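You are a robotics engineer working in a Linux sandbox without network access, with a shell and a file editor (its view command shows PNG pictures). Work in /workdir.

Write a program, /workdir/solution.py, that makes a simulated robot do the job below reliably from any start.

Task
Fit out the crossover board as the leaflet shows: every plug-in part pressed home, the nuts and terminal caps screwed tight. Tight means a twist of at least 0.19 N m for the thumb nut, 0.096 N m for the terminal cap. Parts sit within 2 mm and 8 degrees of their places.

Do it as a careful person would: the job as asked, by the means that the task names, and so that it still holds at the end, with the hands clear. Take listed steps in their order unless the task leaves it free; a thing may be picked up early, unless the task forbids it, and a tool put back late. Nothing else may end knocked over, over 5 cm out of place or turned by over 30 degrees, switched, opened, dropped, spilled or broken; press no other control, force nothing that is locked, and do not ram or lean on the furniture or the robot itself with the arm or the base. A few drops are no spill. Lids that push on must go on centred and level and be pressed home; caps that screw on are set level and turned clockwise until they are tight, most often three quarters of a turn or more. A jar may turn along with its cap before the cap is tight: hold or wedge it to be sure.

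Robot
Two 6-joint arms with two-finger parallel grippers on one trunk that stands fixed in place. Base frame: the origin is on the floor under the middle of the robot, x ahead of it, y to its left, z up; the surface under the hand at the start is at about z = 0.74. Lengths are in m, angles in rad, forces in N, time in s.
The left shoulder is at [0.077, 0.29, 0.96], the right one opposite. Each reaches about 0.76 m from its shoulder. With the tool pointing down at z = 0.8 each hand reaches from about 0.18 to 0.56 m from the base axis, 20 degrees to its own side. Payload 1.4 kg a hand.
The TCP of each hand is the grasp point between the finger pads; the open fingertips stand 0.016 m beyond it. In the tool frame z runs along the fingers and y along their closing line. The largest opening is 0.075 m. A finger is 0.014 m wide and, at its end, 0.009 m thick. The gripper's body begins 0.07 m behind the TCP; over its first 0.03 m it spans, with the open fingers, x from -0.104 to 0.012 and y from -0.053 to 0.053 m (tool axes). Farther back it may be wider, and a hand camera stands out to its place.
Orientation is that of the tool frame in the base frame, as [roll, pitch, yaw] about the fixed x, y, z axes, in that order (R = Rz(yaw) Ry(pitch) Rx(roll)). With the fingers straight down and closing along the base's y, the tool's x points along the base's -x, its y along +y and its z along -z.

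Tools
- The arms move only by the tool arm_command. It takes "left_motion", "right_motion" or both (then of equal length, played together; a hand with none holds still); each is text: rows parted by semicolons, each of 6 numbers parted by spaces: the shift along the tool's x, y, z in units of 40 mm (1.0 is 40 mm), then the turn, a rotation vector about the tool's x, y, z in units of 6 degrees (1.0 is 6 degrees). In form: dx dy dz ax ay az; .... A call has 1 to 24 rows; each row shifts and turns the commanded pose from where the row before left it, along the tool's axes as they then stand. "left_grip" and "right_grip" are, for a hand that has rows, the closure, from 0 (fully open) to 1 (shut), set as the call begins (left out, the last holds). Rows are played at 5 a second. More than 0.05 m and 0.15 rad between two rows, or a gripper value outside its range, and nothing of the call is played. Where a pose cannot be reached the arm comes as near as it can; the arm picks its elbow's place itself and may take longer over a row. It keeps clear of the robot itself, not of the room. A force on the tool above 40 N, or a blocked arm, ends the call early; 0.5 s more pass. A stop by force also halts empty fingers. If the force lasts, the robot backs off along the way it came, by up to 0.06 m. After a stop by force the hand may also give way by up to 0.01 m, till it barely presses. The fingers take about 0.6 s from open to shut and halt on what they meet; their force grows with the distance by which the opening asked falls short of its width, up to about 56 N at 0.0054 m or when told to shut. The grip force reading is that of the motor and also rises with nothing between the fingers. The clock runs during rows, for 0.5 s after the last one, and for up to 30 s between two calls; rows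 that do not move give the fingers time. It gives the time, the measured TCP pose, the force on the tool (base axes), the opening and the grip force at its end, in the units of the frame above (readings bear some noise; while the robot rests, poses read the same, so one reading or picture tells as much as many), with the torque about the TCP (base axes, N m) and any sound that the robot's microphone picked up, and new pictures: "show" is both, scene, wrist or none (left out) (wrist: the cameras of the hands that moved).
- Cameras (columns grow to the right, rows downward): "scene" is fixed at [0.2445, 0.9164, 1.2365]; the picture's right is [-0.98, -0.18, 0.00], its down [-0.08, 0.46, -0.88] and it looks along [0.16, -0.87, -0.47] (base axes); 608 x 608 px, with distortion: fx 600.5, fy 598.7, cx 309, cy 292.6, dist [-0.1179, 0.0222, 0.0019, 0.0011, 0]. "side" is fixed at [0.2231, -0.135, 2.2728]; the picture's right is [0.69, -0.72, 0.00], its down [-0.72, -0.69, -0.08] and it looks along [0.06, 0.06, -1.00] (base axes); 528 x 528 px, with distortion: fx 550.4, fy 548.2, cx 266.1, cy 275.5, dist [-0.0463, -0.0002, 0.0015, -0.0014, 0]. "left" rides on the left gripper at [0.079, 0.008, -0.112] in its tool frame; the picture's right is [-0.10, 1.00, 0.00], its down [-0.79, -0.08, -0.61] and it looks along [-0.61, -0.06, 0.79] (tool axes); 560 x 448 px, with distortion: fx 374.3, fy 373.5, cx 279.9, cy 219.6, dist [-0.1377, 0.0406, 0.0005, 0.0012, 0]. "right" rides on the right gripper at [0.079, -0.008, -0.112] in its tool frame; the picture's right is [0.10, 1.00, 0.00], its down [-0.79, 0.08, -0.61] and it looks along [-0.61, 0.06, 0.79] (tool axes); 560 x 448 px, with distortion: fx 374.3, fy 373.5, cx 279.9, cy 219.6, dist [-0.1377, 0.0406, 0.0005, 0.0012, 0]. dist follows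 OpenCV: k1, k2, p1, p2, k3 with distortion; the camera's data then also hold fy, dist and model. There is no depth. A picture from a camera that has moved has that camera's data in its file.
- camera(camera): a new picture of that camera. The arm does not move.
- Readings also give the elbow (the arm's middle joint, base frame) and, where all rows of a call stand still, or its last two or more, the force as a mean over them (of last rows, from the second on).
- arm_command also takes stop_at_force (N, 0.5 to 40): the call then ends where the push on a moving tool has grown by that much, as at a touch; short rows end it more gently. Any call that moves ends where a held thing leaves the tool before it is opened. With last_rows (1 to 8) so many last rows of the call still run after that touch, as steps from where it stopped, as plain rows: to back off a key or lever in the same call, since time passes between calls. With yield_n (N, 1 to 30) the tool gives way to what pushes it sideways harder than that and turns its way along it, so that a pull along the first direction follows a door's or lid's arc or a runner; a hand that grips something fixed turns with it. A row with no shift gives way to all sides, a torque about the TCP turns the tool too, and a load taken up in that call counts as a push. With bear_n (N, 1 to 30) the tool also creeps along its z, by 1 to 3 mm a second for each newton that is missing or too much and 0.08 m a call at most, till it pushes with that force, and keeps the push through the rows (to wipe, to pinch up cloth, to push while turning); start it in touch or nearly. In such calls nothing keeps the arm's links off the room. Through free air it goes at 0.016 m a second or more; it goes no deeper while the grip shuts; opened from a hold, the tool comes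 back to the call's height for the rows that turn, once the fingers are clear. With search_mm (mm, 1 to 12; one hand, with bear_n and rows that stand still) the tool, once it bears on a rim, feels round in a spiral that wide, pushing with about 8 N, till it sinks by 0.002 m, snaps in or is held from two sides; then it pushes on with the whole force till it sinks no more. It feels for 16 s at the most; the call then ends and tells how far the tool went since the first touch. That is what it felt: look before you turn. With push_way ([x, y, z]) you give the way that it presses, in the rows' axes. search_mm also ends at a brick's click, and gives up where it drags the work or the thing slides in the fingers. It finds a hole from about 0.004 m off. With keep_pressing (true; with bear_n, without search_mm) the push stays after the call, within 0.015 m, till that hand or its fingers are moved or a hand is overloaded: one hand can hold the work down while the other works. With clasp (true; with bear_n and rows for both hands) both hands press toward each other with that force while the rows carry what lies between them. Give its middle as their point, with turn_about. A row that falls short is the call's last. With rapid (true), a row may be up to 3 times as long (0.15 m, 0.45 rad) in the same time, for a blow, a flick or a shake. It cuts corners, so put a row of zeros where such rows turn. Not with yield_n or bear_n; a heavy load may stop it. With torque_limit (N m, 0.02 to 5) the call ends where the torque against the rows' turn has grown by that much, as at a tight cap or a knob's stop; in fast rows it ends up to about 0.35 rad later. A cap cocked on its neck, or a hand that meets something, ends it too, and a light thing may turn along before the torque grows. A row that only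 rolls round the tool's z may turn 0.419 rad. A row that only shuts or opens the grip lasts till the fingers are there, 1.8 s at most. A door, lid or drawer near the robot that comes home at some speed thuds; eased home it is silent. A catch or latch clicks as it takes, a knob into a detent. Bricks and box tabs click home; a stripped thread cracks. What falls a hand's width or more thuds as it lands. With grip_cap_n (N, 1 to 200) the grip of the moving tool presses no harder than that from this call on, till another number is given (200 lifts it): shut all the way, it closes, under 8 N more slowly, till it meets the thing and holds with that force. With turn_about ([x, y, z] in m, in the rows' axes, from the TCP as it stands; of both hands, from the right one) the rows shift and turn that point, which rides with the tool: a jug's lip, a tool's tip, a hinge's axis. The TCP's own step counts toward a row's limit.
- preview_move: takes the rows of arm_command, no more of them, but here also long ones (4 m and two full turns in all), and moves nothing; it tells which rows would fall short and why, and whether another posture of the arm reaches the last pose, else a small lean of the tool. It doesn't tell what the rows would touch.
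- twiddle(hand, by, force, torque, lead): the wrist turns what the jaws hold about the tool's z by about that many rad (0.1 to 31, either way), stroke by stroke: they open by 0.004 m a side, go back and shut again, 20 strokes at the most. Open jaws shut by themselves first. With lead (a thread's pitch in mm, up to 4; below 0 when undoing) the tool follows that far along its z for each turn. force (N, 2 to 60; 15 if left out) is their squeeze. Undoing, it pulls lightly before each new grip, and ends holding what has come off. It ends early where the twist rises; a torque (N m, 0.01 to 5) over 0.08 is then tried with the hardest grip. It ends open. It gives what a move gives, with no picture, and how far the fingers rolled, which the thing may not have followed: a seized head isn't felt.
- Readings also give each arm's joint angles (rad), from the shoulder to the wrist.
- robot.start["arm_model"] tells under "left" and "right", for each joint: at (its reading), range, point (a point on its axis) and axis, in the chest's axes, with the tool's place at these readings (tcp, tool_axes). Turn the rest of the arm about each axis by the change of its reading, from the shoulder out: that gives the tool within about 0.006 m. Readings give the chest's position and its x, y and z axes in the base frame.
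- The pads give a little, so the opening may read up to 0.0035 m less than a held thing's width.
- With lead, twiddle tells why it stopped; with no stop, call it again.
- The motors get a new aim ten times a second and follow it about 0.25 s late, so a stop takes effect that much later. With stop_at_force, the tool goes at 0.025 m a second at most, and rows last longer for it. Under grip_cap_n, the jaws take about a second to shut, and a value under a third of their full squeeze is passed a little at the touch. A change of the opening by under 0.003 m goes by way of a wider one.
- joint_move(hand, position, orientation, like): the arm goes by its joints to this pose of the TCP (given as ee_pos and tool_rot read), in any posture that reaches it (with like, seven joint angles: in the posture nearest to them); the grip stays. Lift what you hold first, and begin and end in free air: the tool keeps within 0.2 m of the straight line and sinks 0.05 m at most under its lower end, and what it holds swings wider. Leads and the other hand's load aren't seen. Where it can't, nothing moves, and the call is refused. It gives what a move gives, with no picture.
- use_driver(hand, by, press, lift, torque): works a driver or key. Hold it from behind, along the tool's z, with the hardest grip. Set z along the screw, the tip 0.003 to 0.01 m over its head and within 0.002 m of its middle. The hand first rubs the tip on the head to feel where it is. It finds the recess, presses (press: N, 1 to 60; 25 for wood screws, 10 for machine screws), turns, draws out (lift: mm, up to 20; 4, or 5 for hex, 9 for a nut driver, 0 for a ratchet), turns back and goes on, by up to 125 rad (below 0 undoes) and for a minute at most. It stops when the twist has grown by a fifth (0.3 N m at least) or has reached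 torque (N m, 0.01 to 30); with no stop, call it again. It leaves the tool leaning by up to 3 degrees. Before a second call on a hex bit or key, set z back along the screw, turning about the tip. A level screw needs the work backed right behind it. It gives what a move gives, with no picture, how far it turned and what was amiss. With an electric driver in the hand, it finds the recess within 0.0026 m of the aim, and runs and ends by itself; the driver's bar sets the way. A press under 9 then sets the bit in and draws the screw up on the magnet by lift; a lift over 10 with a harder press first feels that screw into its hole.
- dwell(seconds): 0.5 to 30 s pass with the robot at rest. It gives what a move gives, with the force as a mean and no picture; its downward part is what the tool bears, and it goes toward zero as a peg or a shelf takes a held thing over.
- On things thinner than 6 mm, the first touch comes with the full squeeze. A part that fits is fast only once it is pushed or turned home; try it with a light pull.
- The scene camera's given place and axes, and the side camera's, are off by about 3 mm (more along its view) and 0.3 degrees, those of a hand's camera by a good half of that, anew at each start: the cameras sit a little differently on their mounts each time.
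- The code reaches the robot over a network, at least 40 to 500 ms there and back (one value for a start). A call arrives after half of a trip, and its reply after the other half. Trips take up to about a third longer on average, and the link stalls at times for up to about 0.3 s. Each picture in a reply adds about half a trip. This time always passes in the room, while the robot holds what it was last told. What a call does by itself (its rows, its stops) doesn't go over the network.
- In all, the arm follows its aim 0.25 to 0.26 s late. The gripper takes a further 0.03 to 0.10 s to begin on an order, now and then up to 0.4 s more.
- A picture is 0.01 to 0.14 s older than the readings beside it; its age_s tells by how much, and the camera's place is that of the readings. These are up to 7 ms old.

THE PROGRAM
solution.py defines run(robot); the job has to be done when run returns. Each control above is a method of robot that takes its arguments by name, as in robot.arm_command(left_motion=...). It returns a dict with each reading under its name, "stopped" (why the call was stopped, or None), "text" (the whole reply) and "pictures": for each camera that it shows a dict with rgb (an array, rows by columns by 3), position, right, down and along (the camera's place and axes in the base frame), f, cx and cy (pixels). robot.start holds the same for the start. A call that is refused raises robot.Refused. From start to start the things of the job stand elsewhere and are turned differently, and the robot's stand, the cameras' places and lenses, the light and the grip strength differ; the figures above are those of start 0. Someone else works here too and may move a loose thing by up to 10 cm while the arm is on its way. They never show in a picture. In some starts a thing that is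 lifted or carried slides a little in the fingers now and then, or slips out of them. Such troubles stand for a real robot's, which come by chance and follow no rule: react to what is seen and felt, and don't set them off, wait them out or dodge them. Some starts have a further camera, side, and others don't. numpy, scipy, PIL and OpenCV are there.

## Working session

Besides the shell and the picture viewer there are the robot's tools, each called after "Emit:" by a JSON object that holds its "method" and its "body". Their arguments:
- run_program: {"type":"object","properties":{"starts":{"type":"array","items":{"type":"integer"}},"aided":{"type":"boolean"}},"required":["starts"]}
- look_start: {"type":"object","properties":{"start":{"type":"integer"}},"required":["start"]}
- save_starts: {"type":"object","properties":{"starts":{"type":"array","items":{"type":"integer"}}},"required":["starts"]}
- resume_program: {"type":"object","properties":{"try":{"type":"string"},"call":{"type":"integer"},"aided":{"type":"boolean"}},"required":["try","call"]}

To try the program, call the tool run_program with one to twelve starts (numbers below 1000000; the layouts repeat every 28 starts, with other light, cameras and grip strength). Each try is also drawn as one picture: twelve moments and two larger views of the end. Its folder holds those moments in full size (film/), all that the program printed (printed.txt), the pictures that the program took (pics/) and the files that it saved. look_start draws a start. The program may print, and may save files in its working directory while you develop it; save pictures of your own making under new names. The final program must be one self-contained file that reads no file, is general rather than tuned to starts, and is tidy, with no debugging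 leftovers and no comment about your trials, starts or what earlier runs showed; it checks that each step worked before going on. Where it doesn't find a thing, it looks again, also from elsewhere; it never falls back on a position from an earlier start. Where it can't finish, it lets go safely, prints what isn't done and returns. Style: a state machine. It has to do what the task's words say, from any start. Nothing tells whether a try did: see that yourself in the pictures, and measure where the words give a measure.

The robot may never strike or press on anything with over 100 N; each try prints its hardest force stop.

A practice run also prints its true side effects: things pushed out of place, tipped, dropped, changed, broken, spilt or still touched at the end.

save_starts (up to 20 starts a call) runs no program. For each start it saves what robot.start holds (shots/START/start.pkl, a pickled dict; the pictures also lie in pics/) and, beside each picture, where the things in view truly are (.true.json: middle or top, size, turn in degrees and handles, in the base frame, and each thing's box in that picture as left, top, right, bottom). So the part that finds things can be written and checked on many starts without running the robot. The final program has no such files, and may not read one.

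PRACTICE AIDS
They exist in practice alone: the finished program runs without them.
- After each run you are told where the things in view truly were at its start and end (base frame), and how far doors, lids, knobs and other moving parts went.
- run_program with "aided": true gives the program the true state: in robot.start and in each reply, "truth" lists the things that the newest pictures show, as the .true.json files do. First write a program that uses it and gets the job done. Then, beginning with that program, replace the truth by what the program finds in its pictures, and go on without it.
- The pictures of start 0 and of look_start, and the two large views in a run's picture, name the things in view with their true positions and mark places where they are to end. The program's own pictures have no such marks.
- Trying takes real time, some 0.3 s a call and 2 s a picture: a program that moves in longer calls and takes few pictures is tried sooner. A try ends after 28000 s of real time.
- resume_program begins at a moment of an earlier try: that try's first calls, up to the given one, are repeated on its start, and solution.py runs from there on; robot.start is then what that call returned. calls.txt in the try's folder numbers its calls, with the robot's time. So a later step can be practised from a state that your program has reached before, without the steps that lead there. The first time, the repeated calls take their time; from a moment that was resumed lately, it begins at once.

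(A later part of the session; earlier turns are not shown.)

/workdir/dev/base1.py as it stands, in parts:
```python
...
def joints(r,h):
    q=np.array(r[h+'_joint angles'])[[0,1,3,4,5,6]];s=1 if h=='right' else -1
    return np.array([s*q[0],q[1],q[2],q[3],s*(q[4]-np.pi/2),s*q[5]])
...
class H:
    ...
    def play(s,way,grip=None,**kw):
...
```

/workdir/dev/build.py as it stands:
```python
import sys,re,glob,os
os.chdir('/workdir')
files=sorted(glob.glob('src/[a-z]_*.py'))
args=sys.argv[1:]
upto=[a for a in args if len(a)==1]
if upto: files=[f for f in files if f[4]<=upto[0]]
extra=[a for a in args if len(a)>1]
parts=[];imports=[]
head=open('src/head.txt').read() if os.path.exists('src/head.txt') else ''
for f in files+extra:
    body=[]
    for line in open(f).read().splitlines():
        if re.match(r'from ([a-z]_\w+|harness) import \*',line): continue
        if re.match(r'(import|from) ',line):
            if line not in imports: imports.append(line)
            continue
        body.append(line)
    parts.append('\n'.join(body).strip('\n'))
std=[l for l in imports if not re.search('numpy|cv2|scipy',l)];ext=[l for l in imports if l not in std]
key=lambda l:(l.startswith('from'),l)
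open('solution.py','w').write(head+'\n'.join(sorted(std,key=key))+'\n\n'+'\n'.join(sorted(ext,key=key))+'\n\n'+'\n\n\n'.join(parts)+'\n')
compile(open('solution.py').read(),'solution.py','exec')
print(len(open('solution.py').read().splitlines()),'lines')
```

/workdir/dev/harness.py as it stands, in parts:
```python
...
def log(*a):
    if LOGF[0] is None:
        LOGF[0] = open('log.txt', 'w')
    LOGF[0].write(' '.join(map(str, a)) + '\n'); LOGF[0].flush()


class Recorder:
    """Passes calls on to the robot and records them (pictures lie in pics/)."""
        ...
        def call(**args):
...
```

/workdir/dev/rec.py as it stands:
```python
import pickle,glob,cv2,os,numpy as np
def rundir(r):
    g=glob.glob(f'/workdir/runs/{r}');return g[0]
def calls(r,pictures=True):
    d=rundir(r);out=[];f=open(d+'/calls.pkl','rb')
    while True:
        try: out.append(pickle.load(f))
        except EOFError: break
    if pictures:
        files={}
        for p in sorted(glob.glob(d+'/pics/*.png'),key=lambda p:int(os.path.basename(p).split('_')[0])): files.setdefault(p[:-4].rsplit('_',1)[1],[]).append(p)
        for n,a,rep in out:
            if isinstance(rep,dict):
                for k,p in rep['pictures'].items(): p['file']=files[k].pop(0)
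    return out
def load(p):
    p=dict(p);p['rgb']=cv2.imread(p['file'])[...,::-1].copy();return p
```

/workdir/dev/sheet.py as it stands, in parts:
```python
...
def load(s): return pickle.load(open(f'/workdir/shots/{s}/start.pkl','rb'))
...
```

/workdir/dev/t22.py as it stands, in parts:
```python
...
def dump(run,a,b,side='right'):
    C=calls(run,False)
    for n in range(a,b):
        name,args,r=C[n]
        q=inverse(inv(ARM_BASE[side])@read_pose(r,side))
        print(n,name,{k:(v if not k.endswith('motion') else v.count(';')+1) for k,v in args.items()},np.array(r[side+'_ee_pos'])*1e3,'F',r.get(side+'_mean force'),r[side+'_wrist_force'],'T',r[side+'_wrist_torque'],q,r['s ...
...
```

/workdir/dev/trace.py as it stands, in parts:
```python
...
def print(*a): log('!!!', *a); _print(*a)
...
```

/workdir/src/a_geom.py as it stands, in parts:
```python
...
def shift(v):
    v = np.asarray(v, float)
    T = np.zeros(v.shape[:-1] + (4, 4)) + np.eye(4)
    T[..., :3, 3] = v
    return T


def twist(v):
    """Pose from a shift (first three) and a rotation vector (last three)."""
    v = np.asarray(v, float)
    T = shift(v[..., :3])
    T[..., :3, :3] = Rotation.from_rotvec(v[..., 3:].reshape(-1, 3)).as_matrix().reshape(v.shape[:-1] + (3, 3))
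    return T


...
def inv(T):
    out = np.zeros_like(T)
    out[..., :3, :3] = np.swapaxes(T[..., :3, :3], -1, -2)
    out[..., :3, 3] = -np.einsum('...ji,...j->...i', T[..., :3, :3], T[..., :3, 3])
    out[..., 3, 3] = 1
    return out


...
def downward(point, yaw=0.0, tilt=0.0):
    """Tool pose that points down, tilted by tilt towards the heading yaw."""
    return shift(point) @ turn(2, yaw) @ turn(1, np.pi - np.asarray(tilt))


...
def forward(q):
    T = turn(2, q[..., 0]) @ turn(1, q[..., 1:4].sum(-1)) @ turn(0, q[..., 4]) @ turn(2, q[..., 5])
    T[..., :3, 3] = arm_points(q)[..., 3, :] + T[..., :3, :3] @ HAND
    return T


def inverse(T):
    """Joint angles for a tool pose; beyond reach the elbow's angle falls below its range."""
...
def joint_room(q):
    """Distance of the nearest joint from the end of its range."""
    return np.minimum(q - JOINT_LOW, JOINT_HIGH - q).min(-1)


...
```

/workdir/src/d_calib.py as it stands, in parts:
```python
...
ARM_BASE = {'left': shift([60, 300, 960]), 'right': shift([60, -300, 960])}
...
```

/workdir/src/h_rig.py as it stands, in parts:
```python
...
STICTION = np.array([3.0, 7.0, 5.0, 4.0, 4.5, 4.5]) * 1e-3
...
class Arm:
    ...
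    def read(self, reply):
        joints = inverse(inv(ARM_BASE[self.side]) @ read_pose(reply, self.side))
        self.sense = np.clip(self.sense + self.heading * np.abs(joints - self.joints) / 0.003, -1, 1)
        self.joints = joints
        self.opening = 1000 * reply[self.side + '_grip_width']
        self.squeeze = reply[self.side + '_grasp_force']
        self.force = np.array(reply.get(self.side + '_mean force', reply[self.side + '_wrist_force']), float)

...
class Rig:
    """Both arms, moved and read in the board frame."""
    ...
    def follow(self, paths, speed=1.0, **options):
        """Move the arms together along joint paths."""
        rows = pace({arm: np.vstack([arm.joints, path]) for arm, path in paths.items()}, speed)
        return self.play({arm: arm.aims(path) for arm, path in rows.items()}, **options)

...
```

```bash
cd /workdir; sed -n '28,62p' runs/024_start14/log.txt | cut -c1-170; echo ======; sed -n '8,24p;72,124p' runs/024_start2/log.txt | cut -c1-170; echo =====; sed -n '8,30p' runs/024_start3/log.txt | cut -c1-170
```

```text
    took #77 right [44.0, 44.0] 43.0
    refit #78 0.55 [0.7, -0.2, 0.0, -3.4, -6.1, -0.0]
#78 t206 cpu36 DECIDE 
#78 t206 cpu36 FIT 
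    refit #79 0.73 [-0.7, 0.1, -0.1, 2.1, 2.7, -0.0]
    hover right learned True trim [0.4, 0.1, 0.2, 0.1, -0.0, -0.1] tool z [-0.05, 0.05, -1.0]
    touch #80 aim [0.0, 0.0, 0.0] got [3.2, -1.0, -0.6] z 28.9
    touch #81 aim [1.6, -0.5, -0.3] got [3.4, -0.1, -0.7] z 27.2
!!! FIT: the medium coil does not go down
#82 t221 cpu36 RECOVER 
#84 t223 cpu36 EXAMINE 
    refit #85 0.63 [0.2, -1.1, 0.8, 3.1, 1.9, -0.1]
    refit #86 0.63 [0.2, -0.1, -0.0, -0.7, -1.4, 0.0]
    examined [0.2, -0.1, -0.0, -0.7, -1.4, 0.0]
#86 t228 cpu37 DECIDE 
#86 t228 cpu37 FIT 
    refit #89 0.67 [0.2, -0.0, 0.1, -0.2, -0.4, 0.0]
    hover right learned True trim [-0.3, 0.2, 0.0, -0.0, 0.1, 0.1] tool z [0.05, -0.02, -1.0]
    touch #90 aim [0.0, 0.0, 0.0] got [0.8, -3.4, 0.6] z 29.3
    touch #91 aim [-0.5, 2.0, -0.4] got [1.9, -0.3, 0.4] z 23.7
    touch #92 aim [1.0, -0.2, 0.2] got [1.2, -1.1, 0.5] z 8.6
!!! FIT: the medium coil does not go down
#93 t249 cpu37 RECOVER 
#95 t252 cpu37 EXAMINE 
    refit #97 0.66 [-0.6, -0.9, 0.7, 3.2, 4.6, -0.1]
    refit #98 0.69 [-0.5, 0.4, 0.1, 1.3, 1.9, -0.0]
    examined [-0.5, 0.4, 0.1, 1.3, 1.9, -0.0]
#98 t260 cpu38 DECIDE 
#98 t260 cpu38 FIT 
    refit #101 0.71 [0.5, -0.3, 0.2, -1.1, -1.9, 0.0]
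    hover right learned True trim [-0.2, 0.2, 0.0, 0.0, 0.0, 0.1] tool z [0.0, 0.01, -1.0]
    touch #102 aim [0.0, 0.0, 0.0] got [-1.5, -0.4, 0.6] z 29.8
    touch #103 aim [1.7, 0.3, -0.3] got [-0.6, 1.1, 0.0] z 29.9
    touch #104 aim [2.9, -1.1, -0.4] got [2.1, -0.5, 0.3] z 19.8
    touch #105 aim [1.1, -0.3, 0.1] got [0.7, -0.4, 0.4] z 7.8
======
    refit #51 0.72 [0.8, 0.6, 0.2, 0.3, -0.0, 0.0]
    settle #59 [-0.7, -1.2, 0.9]
    took #60 right [56.0, 56.0] 53.2
    refit #61 0.76 [0.0, 0.1, 0.2, 0.5, -0.1, -0.0]
#61 t158 cpu32 DECIDE 
#61 t158 cpu32 FIT 
    refit #62 0.86 [-0.1, -0.0, -0.4, -0.8, 0.3, 0.0]
    hover right learned True trim [0.1, -1.6, 0.4, 0.2, -0.0, 0.1] tool z [0.49, 0.31, -0.81]
    touch #63 aim [0.0, 0.0, 0.0] got [9.4, -28.2, -2.7] z 5.9
    touch #64 aim [4.7, -14.1, -1.3] got [8.5, -26.6, -3.0] z 0.3
    release right off [-2.3, -28.4, 0.9] tool x [-0.64, -0.47, -0.61] z [0.52, 0.32, -0.79]
    seen large  False 1 0.31 0.58 [-0.5, 0.4, 0.3] h 0.0
    seen large  False 3 0.39 0.18 [-0.1, 0.7, -0.0] h 0.0
!!! FIT: the large coil does not sit as it should
#71 t182 cpu33 RECOVER 
#72 t183 cpu33 LOCATE large coil
    measure large coil 2 False [55.0, 105.0, 13.0] up [0.0, 0.0, 1.0] score 1.2 rough 
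#146 t330 cpu52 DECIDE 
#146 t330 cpu52 FIT 
    refit #148 0.81 [0.0, 0.6, 0.2, 5.9, -1.2, -0.0]
    hover right learned True trim [-0.5, -0.1, 0.2, 0.0, -0.1, -0.0] tool z [0.01, 0.2, -0.98]
    touch #149 aim [0.0, 0.0, 0.0] got [-3.6, -0.4, 0.2] z 27.0
    touch #150 aim [2.0, 0.2, -0.1] got [-3.2, -0.3, 0.2] z 26.7
    touch #151 aim [4.1, 0.3, -0.2] got [1.4, 0.1, 0.2] z 26.4
    touch #152 aim [3.0, 0.2, -0.3] got [0.8, 1.4, -0.2] z 16.1
    touch #153 aim [0.4, 0.7, -0.1] got [-0.1, 2.5, 0.2] z 10.0
!!! FIT: the small coil does not go down
#154 t357 cpu52 RECOVER 
#156 t360 cpu52 EXAMINE 
    refit #158 0.69 [-1.0, -0.3, 1.1, -3.4, 5.4, 4.9]
    refit #159 0.84 [-0.0, -0.5, -0.5, -5.0, 1.4, 0.0]
    examined [-0.0, -0.5, -0.5, -5.0, 1.4, 0.0]
#159 t367 cpu53 DECIDE 
#159 t367 cpu53 FIT 
    refit #162 0.81 [-0.0, 0.6, 0.2, 5.2, -1.0, -0.0]
    hover right learned True trim [0.0, -0.2, 0.1, 0.1, -0.0, -0.0] tool z [-0.01, 0.2, -0.98]
    touch #163 aim [0.0, 0.0, 0.0] got [0.5, 1.5, -0.4] z 15.7
    touch #164 aim [0.2, 0.8, -0.2] got [-0.1, 1.7, -0.4] z 8.3
!!! FIT: the small coil does not go down
#165 t384 cpu53 RECOVER 
#167 t387 cpu53 EXAMINE 
    refit #168 0.71 [1.2, -0.9, 0.3, -5.6, 0.8, 0.0]
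    refit #169 0.77 [0.1, -0.7, -0.4, -3.2, 1.0, -0.0]
    examined [0.1, -0.7, -0.4, -3.2, 1.0, -0.0]
#169 t391 cpu54 DECIDE 
#169 t391 cpu54 FIT 
    refit #171 0.81 [-0.1, 0.7, 0.2, 3.7, -0.6, 0.0]
    hover right learned True trim [0.2, 0.0, -0.2, 0.0, 0.0, -0.0] tool z [0.0, 0.26, -0.97]
    touch #172 aim [0.0, 0.0, 0.0] got [0.3, -2.0, 0.3] z 26.4
    touch #173 aim [-0.1, 1.7, -0.2] got [1.4, -0.4, 0.3] z 26.2
    touch #174 aim [-1.9, 2.6, -0.4] got [0.6, 1.5, 0.0] z 16.0
    touch #175 aim [0.3, 0.8, 0.0] got [0.2, 0.5, 0.4] z 10.8
!!! FIT: the small coil does not go down
#176 t412 cpu54 RECOVER 
#178 t415 cpu54 EXAMINE 
    refit #179 0.64 [1.1, 0.7, 0.3, -4.0, 0.8, -0.0]
    refit #180 0.8 [-0.1, -0.6, -0.0, -2.7, 0.5, -0.0]
    examined [-0.1, -0.6, -0.0, -2.7, 0.5, -0.0]
#180 t419 cpu55 DECIDE 
#180 t419 cpu55 FIT 
    refit #182 0.83 [0.1, 0.6, 0.1, 3.0, -0.6, 0.0]
    hover right learned True trim [-0.1, 0.0, -0.2, 0.0, -0.0, -0.0] tool z [0.0, 0.27, -0.96]
    touch #183 aim [0.0, 0.0, 0.0] got [-2.2, -1.4, 0.5] z 26.8
    touch #184 aim [1.7, 1.2, -0.3] got [0.4, -2.0, 0.3] z 26.8
    touch #185 aim [1.6, 3.0, -0.5] got [0.4, -0.6, 0.2] z 27.0
    touch #186 aim [1.5, 4.8, -0.6] got [0.7, 1.9, 0.1] z 19.2
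    touch #187 aim [0.3, 1.0, 0.0] got [0.2, 0.4, 0.6] z 11.3
!!! FIT: the small coil does not go down
#188 t444 cpu55 RECOVER 
#190 t446 cpu55 SET_DOWN 
=====
    refit #48 0.66 [0.8, 2.1, 0.5, 0.4, -0.1, 0.1]
    took #54 right [56.0, 56.0] 54.9
    refit #55 0.68 [-0.2, 0.2, 0.6, 1.8, -1.5, -0.0]
#55 t148 cpu31 DECIDE 
#55 t148 cpu31 FIT 
    refit #56 0.65 [0.0, 0.1, 0.0, 0.0, 0.2, -0.0]
    hover right learned False trim [0.0, 0.0, 0.0, 0.0, 0.0, 0.0] tool z [0.31, 0.31, -0.9]
    touch #57 aim [0.0, 0.0, 0.0] got [1.6, 4.6, 0.1] z 32.1
    touch #59 aim [0.8, 2.3, 0.1] got [11.1, 14.2, 0.3] z 30.8
!!! FIT: the large coil does not go down
#60 t164 cpu31 RECOVER 
#62 t167 cpu31 EXAMINE 
    refit #67 0.78 [-0.1, 0.2, 1.0, -1.9, 2.2, -0.0]
    refit #68 0.56 [0.1, 0.1, 0.9, -1.2, 1.1, -0.0]
    examined [0.1, 0.1, 0.9, -1.2, 1.1, -0.0]
#68 t182 cpu33 DECIDE 
#68 t182 cpu33 FIT 
    refit #70 0.63 [-0.1, -0.2, -0.8, 0.5, -0.9, -0.0]
    hover right learned True trim [-0.7, 0.5, 0.0, -0.0, -0.0, 0.0] tool z [0.34, 0.38, -0.86]
    touch #71 aim [0.0, 0.0, 0.0] got [0.7, 2.0, 0.2] z 32.1
    touch #73 aim [0.4, 1.0, 0.1] got [1.0, 1.2, 0.2] z -0.5
    release right off [1.3, 1.7, 0.0] tool x [-0.62, -0.62, -0.49] z [0.34, 0.35, -0.87]
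    seen large  True 1 0.66 0.68 [0.1, -0.1, -0.9] h 0.0
```

```bash
cd /workdir/dev; python cl.py 024_start2 52 67 q | cut -c1-260; echo; python cl.py 024_start3 54 61 q | cut -c1-260; echo; python cl.py 024_start14 77 83 q | cut -c1-260
```

```text
52 right 4 t147.1 pos [ 402.  -279.   767.7] cmd-pos [-0.5  0.9 -0.8] slack [ 3.   1.2  2.8 -4.4  1.4  0.7] F [-2.3  0.4  1.2] op70.2  q [-0.15, 0.45, 2.32, 0.05, -0.66, -1.1]
53 right 2 t148.1 pos [ 403.9 -278.4  768.8] cmd-pos [-0.5  1.   0.6] slack [ 3.4 -3.9  2.4  0.5  1.7  0.6] F [-0.3 -0.1  0.3] op70.2  q [-0.15, 0.45, 2.31, 0.05, -0.66, -1.1]
54 right 2 t149.0 pos [ 403.  -278.1  768.9] cmd-pos [0.9 0.9 2.2] slack [ 3.6 -7.9  1.1 -0.1  1.7  2.1] F [-0.5 -0.3  0.7] op70.2  q [-0.15, 0.45, 2.31, 0.06, -0.66, -1.1]
55 right 2 t150.0 pos [ 404.9 -278.8  770.6] cmd-pos [0.3 1.5 2.1] slack [ 5.3 -9.7  4.7 -2.9  2.1  2.5] F [ 0.1  0.5 -1.4] op70.2  q [-0.15, 0.45, 2.3, 0.07, -0.66, -1.1]
56 right 4 t151.4 pos [ 405.5 -273.   761.6] cmd-pos [-1.6  1.6 -2.2] slack [ 4.   6.   3.3 -5.3 -0.2  2.4] F [-0.3  0.2  1.8] op70.2  q [-0.13, 0.48, 2.31, 0.01, -0.66, -1.08]
57 right 2 t152.3 pos [ 405.2 -271.7  761.7] cmd-pos [ 0.2  0.7 -1.2] slack [ 2.4  5.2 -1.9 -2.1  0.9  1.4] F [-1.3  0.2  0.9] op70.2  q [-0.13, 0.48, 2.31, 0.01, -0.66, -1.07]
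58 right 2 t153.3 pos [ 407.4 -271.4  762.1] cmd-pos [-0.2 -0.4 -0.5] slack [-0.9  3.4 -5.9 10.   0.4 -3.5] F [-0.7  0.   0.2] op70.2  q [-0.12, 0.48, 2.31, 0.01, -0.66, -1.07]
59 right 2 t154.3 pos [ 408.7 -272.9  762.5] cmd-pos [-0.1 -0.4  0.2] slack [-0.9 -0.5 -1.7  5.   0.2 -2.9] F [-1.1  0.5  0.1] op70.2  q [-0.13, 0.48, 2.3, 0.02, -0.66, -1.08]
60 right 2 t155.9 pos [ 408.7 -273.   762.4] cmd-pos [-0.1 -0.3  0.3] slack [-0.8 -0.5 -2.7  6.6  0.  -1.8] F [-0.7  1.4  0.9] op53.2  q [-0.13, 0.48, 2.3, 0.01, -0.66, -1.08]
61 right 5 t157.5 pos [ 401.1 -272.2  785.4] cmd-pos [8.2 0.8 9.3] slack [  0.4 -20.2  -7.5  -7.8 -11.   -1.5] F [-0.4 -0.9 -3.5] op53.2  q [-0.13, 0.4, 2.28, 0.15, -0.65, -1.08]
62 right 13 t160.9 pos [555.6  47.3 808.1] cmd-pos [-3.8 28.6 17.5] slack [ 32.5 -19.2  -0.5 -51.3 -28.3  17.1] F [-2.1 -4.4 -2.4] op53.2  q [0.62, 1.07, 0.97, 0.46, -0.0, -0.07]
63 right 15 t164.6 pos [548.3  46.6 785. ] cmd-pos [-11.3  43.8  15.7] slack [ 44.1  -9.7  -6.7 -65.5 -83.7  22.9] F [-0.7 -6.8 -1. ] op53.2  q [0.63, 1.08, 1.05, 0.38, 0.02, -0.06]
64 right 13 t167.7 pos [549.4  46.  779.3] cmd-pos [-13.   30.9  -9. ] slack [ 34.1  26.3   6.4 -70.9 -68.2  14.2] F [-2.1 -7.   6.5] op53.2  q [0.62, 1.06, 1.14, 0.27, 0.01, -0.05]
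65 right 5 t169.3 pos [549.6  45.4 780.2] cmd-pos [-4.4 24.5  6.6] slack [ 28.7   2.2  -8.1 -41.7 -27.7   8.8] F [-3.2 -6.7  0.9] op53.2  q [0.62, 1.05, 1.14, 0.27, 0.02, -0.05]
66 right 2 t170.2 pos [551.8  51.1 783.8] cmd-pos [-6.4 18.2  3.9] slack [ 17.3  -3.2   4.  -29.5 -44.6  10.9] F [-1.2 -2.6 -0.1] op61.1  q [0.63, 1.06, 1.13, 0.26, 0.04, -0.04]
67 right 5 t171.8 pos [528.9  54.  812.9] cmd-pos [-3.1  4.6  5.4] slack [  7.  -14.    8.7  -4.8  -7.9   3.4] F [ 5.3  4.7 -1.2] op60.5  q [0.65, 0.91, 1.3, 0.2, 0.01, -0.03]

54 right 2 t145.8 pos [ 639.8 -314.9  763.8] cmd-pos [-1.5  1.1 -1.3] slack [ 1.3 -1.5  7.2 -1.3 -1.4 -0.7] F [ 3.7 -0.9  0.3] op54.9  q [-0.08, 1.2, 0.85, 0.69, -0.39, -0.85]
55 right 5 t147.5 pos [ 631.1 -316.4  778.8] cmd-pos [10.  -0.2 19.7] slack [  0.1 -24.5 -18.2  -2.9  -3.8  -2.9] F [-0.9  0.7 -2.7] op54.9  q [-0.09, 1.18, 0.82, 0.77, -0.39, -0.85]
56 right 17 t151.8 pos [442.9  75.4 822. ] cmd-pos [6.2 3.8 6.5] slack [ -2.6 -11.5   6.1 -31.8   1.4  -0. ] F [ 0.1  0.1 -2.5] op55.2  q [0.78, 0.87, 1.24, 0.54, -0.01, -0.05]
57 right 15 t155.6 pos [452.8  82.7 816.4] cmd-pos [ -3.5  -4.5 -11.5] slack [-1.2 15.6 10.2  0.4  0.7  0.1] F [-0.8 -0.2  3.4] op55.2  q [0.77, 0.88, 1.27, 0.44, -0.01, -0.05]
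58 right 24 t161.1 pos [462.1  91.8 815.5] cmd-pos [-11.9 -10.8 -40.5] slack [  1.8  61.1  28.6 -14.3   3.4   3.3] F [-2.5 -2.4  9.3] op55.2  q [0.77, 0.89, 1.27, 0.38, -0.02, -0.05]
59 right 2 t162.1 pos [462.2  91.9 815.4] cmd-pos [-12.  -10.9 -40.4] slack [  1.8  61.9  25.8 -10.4   3.5   3.3] F [-2.5 -2.2 10.7] op55.2  q [0.77, 0.89, 1.27, 0.38, -0.02, -0.05]
60 right 5 t163.8 pos [461.7  92.4 816.2] cmd-pos [-14.3 -13.1 -31.7] slack [ 0.6 44.8 15.4 32.  -1.2  0.6] F [-0.6  0.   6.9] op55.2  q [0.77, 0.89, 1.27, 0.38, -0.02, -0.05]

77 right 2 t204.3 pos [ 425.5 -321.6  763.8] cmd-pos [-2.   1.5 -3.3] slack [ 4.6  7.6  3.  -2.8  3.5  1.5] F [-0.4 -0.3  0.5] op43.0  q [-0.17, 0.68, 1.82, 0.63, -0.01, 1.12]
78 right 5 t205.9 pos [ 424.3 -322.   791.5] cmd-pos [2.4 0.8 4.5] slack [  2.6 -11.   -3.1   3.   -1.    2.9] F [ 1.4 -0.6 -1.7] op43.0  q [-0.17, 0.62, 1.8, 0.72, -0.0, 1.12]
79 right 13 t209.8 pos [406.   41.9 829.1] cmd-pos [-1.3  2.4 -0.3] slack [  1.5   1.4   2.   -4.4 -12.5   4.1] F [ 2.   1.2 -1.6] op43.0  q [0.65, 0.97, 1.02, 1.14, -0.13, 1.46]
80 right 15 t213.6 pos [407.   40.3 812.8] cmd-pos [ -3.7  -0.7 -12.5] slack [  5.4  21.4   9.4 -12.6   5.3   2. ] F [1.  0.9 3.6] op43.0  q [0.66, 0.98, 1.07, 1.09, -0.07, 1.48]
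81 right 24 t219.0 pos [407.6  40.9 811.2] cmd-pos [ -3.4  -2.2 -36.8] slack [  7.8  60.6  31.2 -66.6  21.2   8.6] F [ 0.8 -2.2 10.9] op43.0  q [0.66, 0.98, 1.08, 1.07, -0.09, 1.47]
82 right 5 t220.6 pos [408.1  40.1 812. ] cmd-pos [ -5.5  -7.6 -23.5] slack [  2.7  31.7  31.1 -22.6  24.8   6. ] F [-1.8 -1.7  5.6] op43.0  q [0.65, 0.98, 1.06, 1.09, -0.09, 1.47]
```

```bash
cd /workdir/dev; cat t57.py; sed -n '22,50p' ../runs/024_start2/log.txt | cut -c1-170
```

```text
from cl import *
from scipy.optimize import least_squares
import pickle
data=[]
for st in (9,26,14,23,2,3):
    C,out=track(f'024_start{st}')
    for s in SIDES:
        seg=[];segs=[seg];sense=np.zeros(6);prev=None
        for n,o in enumerate(out):
            if not o or s not in o: continue
            rows,q,c,p=o[s];r=C[n][2]
            if r['stopped']: seg=[];segs.append(seg);prev=q;continue
            if prev is not None and len(rows)>=5 and len(rows)<24 and np.abs(q-prev).max()>0.12 and 'torque_limit' not in C[n][1] and 'rapid' not in C[n][1]:
                d=np.diff(np.vstack([prev,rows]),axis=0)
                tail=rows[-1]-rows[max(-len(rows),-5)]
                seg.append((c,q,tail))
            prev=q
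        for seg in segs:
            if len(seg)<15: continue
            c,q,tail=map(np.array,zip(*seg));sg=np.clip(tail/0.02,-1,1)
            f=lambda x:(inverse(inv(ARM_BASE[s])@shift([400,0,800])@twist(x*[1,1,1,.001,.001,.001])@shift([-400,0,-800])@c)-q)
            x=least_squares(lambda x:((f(x)-sg*STICTION)/STICTION).ravel(),np.zeros(6),loss='soft_l1').x
            e=f(x)*1e3;ok=np.abs(sg)==1
            print(st,s,len(seg),x,'fric',np.array([np.median((e*sg)[ok[:,j],j]) for j in range(6)]),'sd',np.std(e-sg*STICTION*1e3,0),'bias',np.mean(e-sg*STICTION*1e3,0))
            data.append((st,s,q,e,sg))
pickle.dump(data,open('/tmp/slack.pkl','wb'))
#71 t182 cpu33 RECOVER 
#72 t183 cpu33 LOCATE large coil
    measure large coil 2 False [55.0, 105.0, 13.0] up [0.0, 0.0, 1.0] score 1.2 rough 
    measure large coil 3 False [55.0, 105.0, 13.0] up [0.0, 0.0, 1.0] score 1.2 rough 
#75 t191 cpu36 SEARCH large coil
    stock 7 [('link p', [4.0, 203.0], 2.4), ('tweete', [141.0, 212.0], 1.5), ('large ', [41.0, 78.0], 2.0)]
#85 t213 cpu42 LOCATE large coil
    measure large coil 2 True [41.0, 78.2, 12.5] up [0.02, -0.0, 1.0] score 1.62  
    measure large coil 3 True [41.2, 78.2, 12.3] up [0.01, 0.01, 1.0] score 1.48  
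#89 t228 cpu45 PICK 
    pick right closing [-0.26, 0.97, 0.0] z [0.61, 0.16, -0.77] at [-7.7, -2.1, 9.8] down -0.77
    refit #91 0.73 [-0.6, -0.3, -0.1, 0.1, -0.5, -0.0]
    settle #100 [0.3, 0.7, 2.8]
    took #101 right [56.0, 56.0] 54.8
    refit #102 0.8 [0.6, 0.1, 1.5, -0.3, 1.1, -0.0]
#102 t248 cpu46 DECIDE 
#102 t248 cpu46 FIT 
    refit #103 0.8 [0.2, 0.0, 0.0, 0.1, -0.1, 0.0]
    hover right learned True trim [0.4, -0.5, -0.2, 0.0, 0.1, 0.0] tool z [0.49, 0.38, -0.78]
    touch #104 aim [0.0, 0.0, 0.0] got [-0.9, 0.8, -0.1] z 21.5
    touch #105 aim [-0.4, 0.4, -0.1] got [0.2, 0.9, -0.3] z 0.3
    release right off [0.8, -1.1, 0.7] tool x [-0.62, -0.47, -0.63] z [0.5, 0.37, -0.78]
    seen large  True 1 0.67 0.48 [-0.1, 0.4, 0.3] h 0.0
#108 t262 cpu46 LOCATE medium coil
    measure medium coil 2 True [72.4, -259.1, -4.1] up [0.01, 0.01, 1.0] score 1.07 rough 
    measure medium coil 3 True [73.3, -260.2, -3.6] up [-0.09, 0.03, 1.0] score 1.2  
#111 t270 cpu49 PICK 
    pick right closing [-0.26, -0.97, -0.0] z [-0.4, 0.11, -0.91] at [5.2, -1.4, 11.8] down -0.87
    refit #113 0.56 [1.3, -0.4, 0.7, 0.2, -1.2, -3.1]
```

```bash
cd /workdir; grep -l joint_move dev/*.py; grep -n joint_move dev/*.py | cut -c1-220; ls runs | head -40 | tr '\n' ' '; grep -c joint_move runs/*/calls.txt | grep -v ':0'
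```

```text
002_start1 004_start0 005_start0 005_start1 005_start3 005_start9 006_start0 007_start0 007_start2 007_start7 008_start0 009_start0 009_start7 010_start25 011_start0 012_start14 013_start14 014_start14 015_start0 015_start13 016_start1 016_start10 016_start17 016_start20 016_start24 016_start27 016_start4 016_start51 017_start14 018_start14 019_start14 020_start14 021_start14 022_start14 023_start14 024_start14 024_start2 024_start23 024_start26 024_start3 
```

```bash
cd /workdir; cat > dev/exp12.py <<'EOF'
def run(robot):
    rob = Recorder(robot)
    rig = Rig(rob)
    arm = rig.arms[0]
    rng = np.random.default_rng(1)
    home = arm.joints.copy()
    def wander(n):
        for _ in range(n):
            while True:
                T = downward([rng.uniform(280, 500), rng.uniform(100, 420), rng.uniform(960, 1030)], rng.uniform(-0.7, 0.7), rng.uniform(0, 0.4))
                q = inverse(inv(ARM_BASE['left']) @ T)
                if joint_room(q) > 0.1 and np.abs(q - arm.joints).max() > 0.2: break
            rig.follow({arm: np.linspace(arm.joints, q, 10)[1:]}, hold=1)
            log('wander', (arm.aim - arm.joints) * 1e3)
    wander(8)
    for k in range(4):
        q = arm.joints + [0, 0, 0, 0, 0, 0.6 * (-1) ** k]
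        try: r = rig.follow({arm: np.linspace(arm.joints, q, 10)[1:]}, hold=1, torque_limit=0.02); log('stop?', r['stopped'])
        except Trouble as t: log(t)
        goal = arm.joints + (0 if k < 2 else np.array([0.02, -0.03, 0.03, 0.03, 0.03, 0.03]))
        T = ARM_BASE['left'] @ forward(goal)
        before = rob.last['clock']
        try:
            r = rig.call('joint_move', hand='left', position=(T[:3, 3] / 1000).tolist(), orientation=Rotation.from_matrix(T[:3, :3]).as_euler('xyz').tolist(), **({'like': list(rob.last['left_joint angles'])} if k % 2 == 0 else {}))
            log('JM', r['clock'] - before, r['text'][:600], (goal - arm.joints) * 1e3)
            arm.aim = goal
            r = rig.play({arm: arm.aim[None]}, hold=2); log('after', (goal - arm.joints) * 1e3)
        except rob.Refused as e: log('refused', e)
        wander(12)
    log(rob.preview_move(left_motion='0 0 0 0 0 0'))
    log(rob.preview_move(left_motion='0 0 40 0 0 0'))
EOF
python dev/build.py h dev/harness.py dev/exp12.py
```

```text
1409 lines
```

Emit:
{"method": "run_program", "body": {"starts": [0], "aided": true}}

```text
start 0: the program crashed; ended at 145 s after 70 calls; force stops 0; side effects: none; picture: runs/025_start0/film.png
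truly, at the start (base frame, m): large coil middle [0.317, -0.516, 0.753], turned -157.0 degrees; medium coil middle [0.599, -0.279, 0.751], turned -36.0 degrees; small coil middle [0.274, 0.015, 0.749], turned 57.0 degrees; film capacitor middle [0.568, 0.109, 0.748], turned -114.0 degrees; box capacitor middle [0.404, 0.336, 0.746], turned 35.0 degrees; film capacitor middle [0.309, 0.472, 0.748], turned -93.0 degrees; can capacitor middle [0.298, 0.167, 0.751], turned 23.0 degrees; cement resistor middle [0.555, 0.01, 0.746], turned 111.0 degrees; power resistor middle [0.485, 0.428, 0.746], turned 67.0 degrees; cement resistor middle [0.286, 0.251, 0.746], turned -66.0 degrees; tweeter fuse middle [0.496, 0.342, 0.745], turned -126.0 degrees; link plug middle [0.573, 0.217, 0.746], turned 45.0 degrees; load plug middle [0.354, 0.142, 0.764], turned -105.0 degrees; thumb nut middle [0.522, -0.435, 0.746], turned 71.0 degrees; thumb nut middle [0.33, -0.271, 0.746], turned -98.0 degrees; thumb nut middle [0.457, -0.222, 0.746], turned 87.0 degrees
truly, at the end (base frame, m): large coil middle [0.317, -0.516, 0.753], turned -157.0 degrees; medium coil middle [0.599, -0.279, 0.751], turned -36.0 degrees; small coil middle [0.274, 0.015, 0.749], turned 57.0 degrees; film capacitor middle [0.568, 0.109, 0.748], turned -114.0 degrees; box capacitor middle [0.404, 0.336, 0.746], turned 35.0 degrees; film capacitor middle [0.309, 0.472, 0.748], turned -93.0 degrees; can capacitor middle [0.298, 0.167, 0.751], turned 23.0 degrees; cement resistor middle [0.555, 0.01, 0.746], turned 111.0 degrees; power resistor middle [0.485, 0.428, 0.746], turned 67.0 degrees; cement resistor middle [0.286, 0.251, 0.746], turned -66.0 degrees; tweeter fuse middle [0.496, 0.342, 0.745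], turned -126.0 degrees; link plug middle [0.573, 0.217, 0.746], turned 45.0 degrees; load plug middle [0.354, 0.142, 0.764], turned -105.0 degrees; thumb nut middle [0.522, -0.435, 0.746], turned 71.0 degrees; thumb nut middle [0.33, -0.271, 0.746], turned -98.0 degrees; thumb nut middle [0.457, -0.222, 0.746], turned 87.0 degrees
Traceback (most recent call last):
  File "solution.py", line 1409, in run
    log(rob.preview_move(left_motion='0 0 40 0 0 0'))
        ~~~~~~~~~~~~~~~~^^^^^^^^^^^^^^^^^^^^^^^^^^^^
  File "solution.py", line 1367, in call
    reply = getattr(self._robot, name)(**args)
Refused: 40.0 is not a number from -37.5 to 37.5
```

```bash
cd /workdir; cut -c1-420 runs/025_start0/log.txt | grep -v '^left_\|^right_\|^chest'
```

```text
wander [-1.02  6.08 -3.7  -4.39 -3.56 -0.99]
wander [-4.02  1.26 -4.89  3.13  1.45 10.64]
wander [-1.38  6.31 -4.68 -1.6  -7.05 -1.21]
wander [ 1.7  -0.42 -4.94  2.45  4.27  6.74]
wander [ 2.39 -1.1  -4.99 -3.62 -5.82 -6.64]
wander [ 3.8  -6.94  7.96 -8.06  4.55  7.38]
wander [ -3.94   9.89 -10.82   8.8   -5.12  -5.52]
wander [ 2.37  0.26 -2.5  -1.62  2.06  6.42]
stop? None
JM 0.8000000000000007 clock: 22.1
after [ 0.55  0.2  -0.26  0.15  0.16  0.54]
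wander [-3.1  -5.13 -0.44  5.54 -1.82 -0.75]
wander [ 3.63  5.76 -5.45  0.   -2.73 -4.45]
wander [  3.78 -11.23  14.17  -9.23  -1.93  -0.79]
wander [-1.11  2.44 -1.57 -2.99 -4.72 -1.52]
wander [ 1.6  -9.59  7.71  2.12  3.83  4.73]
wander [  1.34  -3.89   3.41  -3.44  -4.47 -10.98]
wander [-1.86  4.87 -6.72  0.74  9.74  9.44]
wander [  5.16 -10.29   9.25  -5.56   6.72   4.41]
wander [-3.4   0.34  2.34 -5.94 -5.8  -7.  ]
wander [  2.09   7.11 -12.38  13.38  -3.11  -6.58]
wander [ 3.81 -7.19  4.93  0.1   4.3  -3.96]
wander [ -4.37   3.77   1.45  -7.85 -10.48  -2.58]
stop? None
JM 0.8000000000000043 clock: 52.2
after [-0.26  0.23 -0.27  0.1  -0.04 -0.26]
wander [ 7.02 -3.33  4.91 -0.94  8.2   6.23]
wander [  6.58  11.79 -10.5    5.47   8.42  11.16]
wander [ -5.72  -9.75   9.89  -6.96 -11.05  -6.05]
wander [ 5.78 -1.47  0.93 -0.43 -0.82 -6.04]
wander [-2.17 -7.4   9.27 -7.46  7.19  9.88]
wander [ -3.83   7.28 -11.15   2.9   -5.22  -1.71]
wander [ 1.73 -4.32 -1.31  9.66 -0.05  0.87]
wander [ 0.9   1.65 -3.64 -1.36  3.86  8.02]
wander [ 3.73  5.82 -6.71 -0.67 -1.18 -5.81]
wander [-2.27  6.06 -7.72  2.9   4.71  4.9 ]
wander [ 3.08 -1.62 -4.85  2.09 -4.54 -8.01]
wander [ 3.46  8.3  -9.52  5.61  7.08 -3.87]
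stop? None
JM 0.7999999999999972 clock: 84.7
after [  2.76 -12.59  12.16  -2.9    5.1    3.53]
wander [ 3.25 -4.29  4.08 -3.04  1.96 -2.15]
wander [-1.32  5.79 -7.7   3.67 -1.54 -2.19]
wander [  6.49 -12.19  11.42  -6.15   6.78   9.14]
wander [ -2.37   9.22 -10.34  10.23   0.06   0.83]
wander [  5.08 -10.25   7.6   -3.23  -1.24  -7.81]
wander [-2.75  6.51 -7.39  5.56 -0.21  3.07]
wander [-1.74  2.   -3.08 -3.75 -1.27 -0.04]
wander [ -3.71   8.74 -10.26   9.86   3.38   5.09]
wander [ 0.97 -9.6   5.25 -0.93  3.12  2.75]
wander [-4.53 -6.47  3.69  5.6  -4.16 -7.  ]
wander [ 6.86  4.78 -6.59  6.04  5.82  5.27]
wander [-2.67  2.66 -0.03 -2.29 -4.99 -2.23]
stop? None
JM 0.7999999999999972 clock: 119.1
after [ 2.95 -8.24  5.65  2.27  3.86  1.24]
wander [-4.75 -6.75  7.95 -9.44 -4.34  0.35]
wander [ 4.04 -3.65 -1.29  0.32  1.95  1.48]
wander [ 3.05  7.53 -8.61  5.57  9.35  8.83]
wander [ -3.     9.19 -10.42   7.7   -2.52   0.06]
wander [ 3.31 -7.57  3.12 -3.16  0.55  1.42]
wander [ -3.3    6.83 -11.34   6.19   0.74  -5.58]
wander [  0.82   3.54   1.47 -10.41  -5.36  -6.36]
wander [-4.05 -7.11  9.62 -1.71  2.92  2.91]
wander [-2.49 -0.76 -0.5  -3.13  5.   -3.23]
wander [ 0.1   2.8  -0.14 -0.11 -4.9  -3.26]
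wander [-3.23  7.03 -9.87 -0.77 -6.27 -5.38]
wander [ 7.97 -1.78  1.62 -1.99  8.96 12.21]
{'stopped': None, 'text': 'every row is in reach', 'every row is in reach': '', 'truth': [{'name': 'large coil', 'centre': [0.317, -0.516, 0.753], 'size': [0.056, 0.056, 0.026], 'yaw': -157.0, 'tilt': 0, 'foot_top_z': [0.74, 0.766]}, {'name': 'medium coil', 'centre': [0.599, -0.279, 0.751], 'size': [0.044, 0.044, 0.022], 'yaw': -36.0, 'tilt': 0, 'foot_top_z': [0.74, 0.762]}, {'name': 'small coil', 'centre': [0.274, 0
REFUSED preview_move 40.0 is not a number from -37.5 to 37.5
```

```bash
cd /workdir; python - <<'EOF'
s=open('dev/exp12.py').read()
s=s.replace("q = arm.joints + [0, 0, 0, 0, 0, 0.6 * (-1) ** k]","q = arm.joints + np.array([0.05, -0.1, 0.1, 0.1, 0.1, 0.2]) * (-1) ** k").replace("torque_limit=0.02","stop_at_force=0.5")
s=s.replace("log('wander', (arm.aim - arm.joints) * 1e3)","data.append((seg[0], arm.aim.copy(), arm.joints.copy(), np.sign(q - q0)))").replace("            rig.follow({arm: np.linspace(arm.joints, q, 10)[1:]}, hold=1)\n","            q0 = arm.joints.copy(); rig.follow({arm: np.linspace(arm.joints, q, 10)[1:]}, hold=1)\n")
s=s.replace("    home = arm.joints.copy()\n","    data, seg = [], [0]\n").replace("        wander(12)\n","        seg[0] += 1; wander(20)\n").replace("wander(8)","wander(20)")
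s=s.replace("goal = arm.joints + (0 if k < 2 else np.array([0.02, -0.03, 0.03, 0.03, 0.03, 0.03]))","if k == 3: seg[0] += 1; wander(20); break\n        goal = arm.joints + (0 if k < 1 else np.array([0.02, -0.03, 0.03, 0.03, 0.03, 0.03]))")
s=s[:s.index("    log(rob.preview_move(left_motion='0 0 0")]+"    pickle.dump(data, open('data.pkl', 'wb'))\n"
open('dev/exp12.py','w').write(s)
EOF
python dev/build.py h dev/harness.py dev/exp12.py
```

```text
1409 lines
```

Emit:
{"method": "run_program", "body": {"starts": [0], "aided": true}}

```text
start 0: the program ran to its end; ended at 227 s after 110 calls; force stops 0; side effects: none; picture: runs/026_start0/film.png
truly, at the start (base frame, m): large coil middle [0.317, -0.516, 0.753], turned -157.0 degrees; medium coil middle [0.599, -0.279, 0.751], turned -36.0 degrees; small coil middle [0.274, 0.015, 0.749], turned 57.0 degrees; film capacitor middle [0.568, 0.109, 0.748], turned -114.0 degrees; box capacitor middle [0.404, 0.336, 0.746], turned 35.0 degrees; film capacitor middle [0.309, 0.472, 0.748], turned -93.0 degrees; can capacitor middle [0.298, 0.167, 0.751], turned 23.0 degrees; cement resistor middle [0.555, 0.01, 0.746], turned 111.0 degrees; power resistor middle [0.485, 0.428, 0.746], turned 67.0 degrees; cement resistor middle [0.286, 0.251, 0.746], turned -66.0 degrees; tweeter fuse middle [0.496, 0.342, 0.745], turned -126.0 degrees; link plug middle [0.573, 0.217, 0.746], turned 45.0 degrees; load plug middle [0.354, 0.142, 0.764], turned -105.0 degrees; thumb nut middle [0.522, -0.435, 0.746], turned 71.0 degrees; thumb nut middle [0.33, -0.271, 0.746], turned -98.0 degrees; thumb nut middle [0.457, -0.222, 0.746], turned 87.0 degrees
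truly, at the end (base frame, m): large coil middle [0.317, -0.516, 0.753], turned -157.0 degrees; medium coil middle [0.599, -0.279, 0.751], turned -36.0 degrees; small coil middle [0.274, 0.015, 0.749], turned 57.0 degrees; film capacitor middle [0.568, 0.109, 0.748], turned -114.0 degrees; box capacitor middle [0.404, 0.336, 0.746], turned 35.0 degrees; film capacitor middle [0.309, 0.472, 0.748], turned -93.0 degrees; can capacitor middle [0.298, 0.167, 0.751], turned 23.0 degrees; cement resistor middle [0.555, 0.01, 0.746], turned 111.0 degrees; power resistor middle [0.485, 0.428, 0.746], turned 67.0 degrees; cement resistor middle [0.286, 0.251, 0.746], turned -66.0 degrees; tweeter fuse middle [0.496, 0.342, 0.745], turned -126.0 degrees; link plug middle [0.573, 0.217, 0.746], turned 45.0 degrees; load plug middle [0.354, 0.142, 0.764], turned -105.0 degrees; thumb nut middle [0.522, -0.435, 0.746], turned 71.0 degrees; thumb nut middle [0.33, -0.271, 0.746], turned -98.0 degrees; thumb nut middle [0.457, -0.222, 0.746], turned 87.0 degrees
```

```bash
cd /workdir; cut -c1-220 runs/026_start0/log.txt | grep -v '^left_\|^right_\|^chest'; cd dev; cat > t58.py <<'EOF'
import sys;sys.path[:0]=['/workdir/dev','/workdir/src']
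from h_rig import *
import pickle
from scipy.optimize import least_squares
np.set_printoptions(precision=1,suppress=True,linewidth=220)
D=pickle.load(open('/workdir/runs/026_start0/data.pkl','rb'))
for k in range(5):
    d=[x for x in D if x[0]==k]
    if not d: continue
    aim,q,sg=(np.array([x[i] for x in d]) for i in (1,2,3))
    c=ARM_BASE['left']@forward(aim)
    f=lambda x:(inverse(inv(ARM_BASE['left'])@shift([400,250,1000])@twist(x[:6]*[1,1,1,.001,.001,.001])@shift([-400,-250,-1000])@c)-q-sg*x[6:]*1e-3)
    x=least_squares(lambda x:(f(x)/STICTION).ravel(),np.zeros(12)).x
    print(k,x[:6],'fric',x[6:],'sd',np.std(f(x),0)*1e3)
EOF
python t58.py
```

```text
a move was stopped in row 1 (left hand): the force on the tool changed by as much as was asked; the commanded pose now lies on the row's line, as far along as the tool got
JM 0.7999999999999972 clock: 45.3
after [ 0.35 -0.91  0.72 -0.86  0.76  0.58]
a move was stopped in row 1 (left hand): the force on the tool changed by as much as was asked; the commanded pose now lies on the row's line, as far along as the tool got
JM 0.7999999999999972 clock: 93.5
after [ 1.77 -5.3   2.7   1.06  2.71  1.77]
a move was stopped in row 1 (left hand): the force on the tool changed by as much as was asked; the commanded pose now lies on the row's line, as far along as the tool got
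JM 0.799999999999983 clock: 139.6
after [ 1.35 -4.67 -0.74  4.68  3.03  4.31]
a move was stopped in row 1 (left hand): the force on the tool changed by as much as was asked; the commanded pose now lies on the row's line, as far along as the tool got
0 [-0.8 -0.1  0.1  1.1  0.7  0.5] fric [2.5 5.2 4.3 2.  3.4 4. ] sd [2.2 3.2 4.4 3.6 2.6 3.9]
1 [-0.6 -0.3 -0.1 -0.8  2.   0.2] fric [3.5 6.3 5.5 2.9 3.7 3.4] sd [1.9 2.6 3.2 2.7 2.7 2.6]
2 [ 0.1 -0.5 -0.2  0.1 -0.2 -1.3] fric [2.9 4.6 4.7 2.4 3.4 4.3] sd [2.2 3.5 3.4 2.9 2.5 2.5]
3 [ 0.1 -0.5  0.1 -1.5  0.4  1.4] fric [3.2 5.5 4.1 3.  3.3 4. ] sd [2.1 3.4 6.4 4.7 2.6 3.3]
4 [-1.2  0.9 -0.6  0.7  6.   6.1] fric [2.6 5.9 4.6 2.8 3.2 3.9] sd [1.7 2.8 4.5 4.1 2.3 2.6]
```

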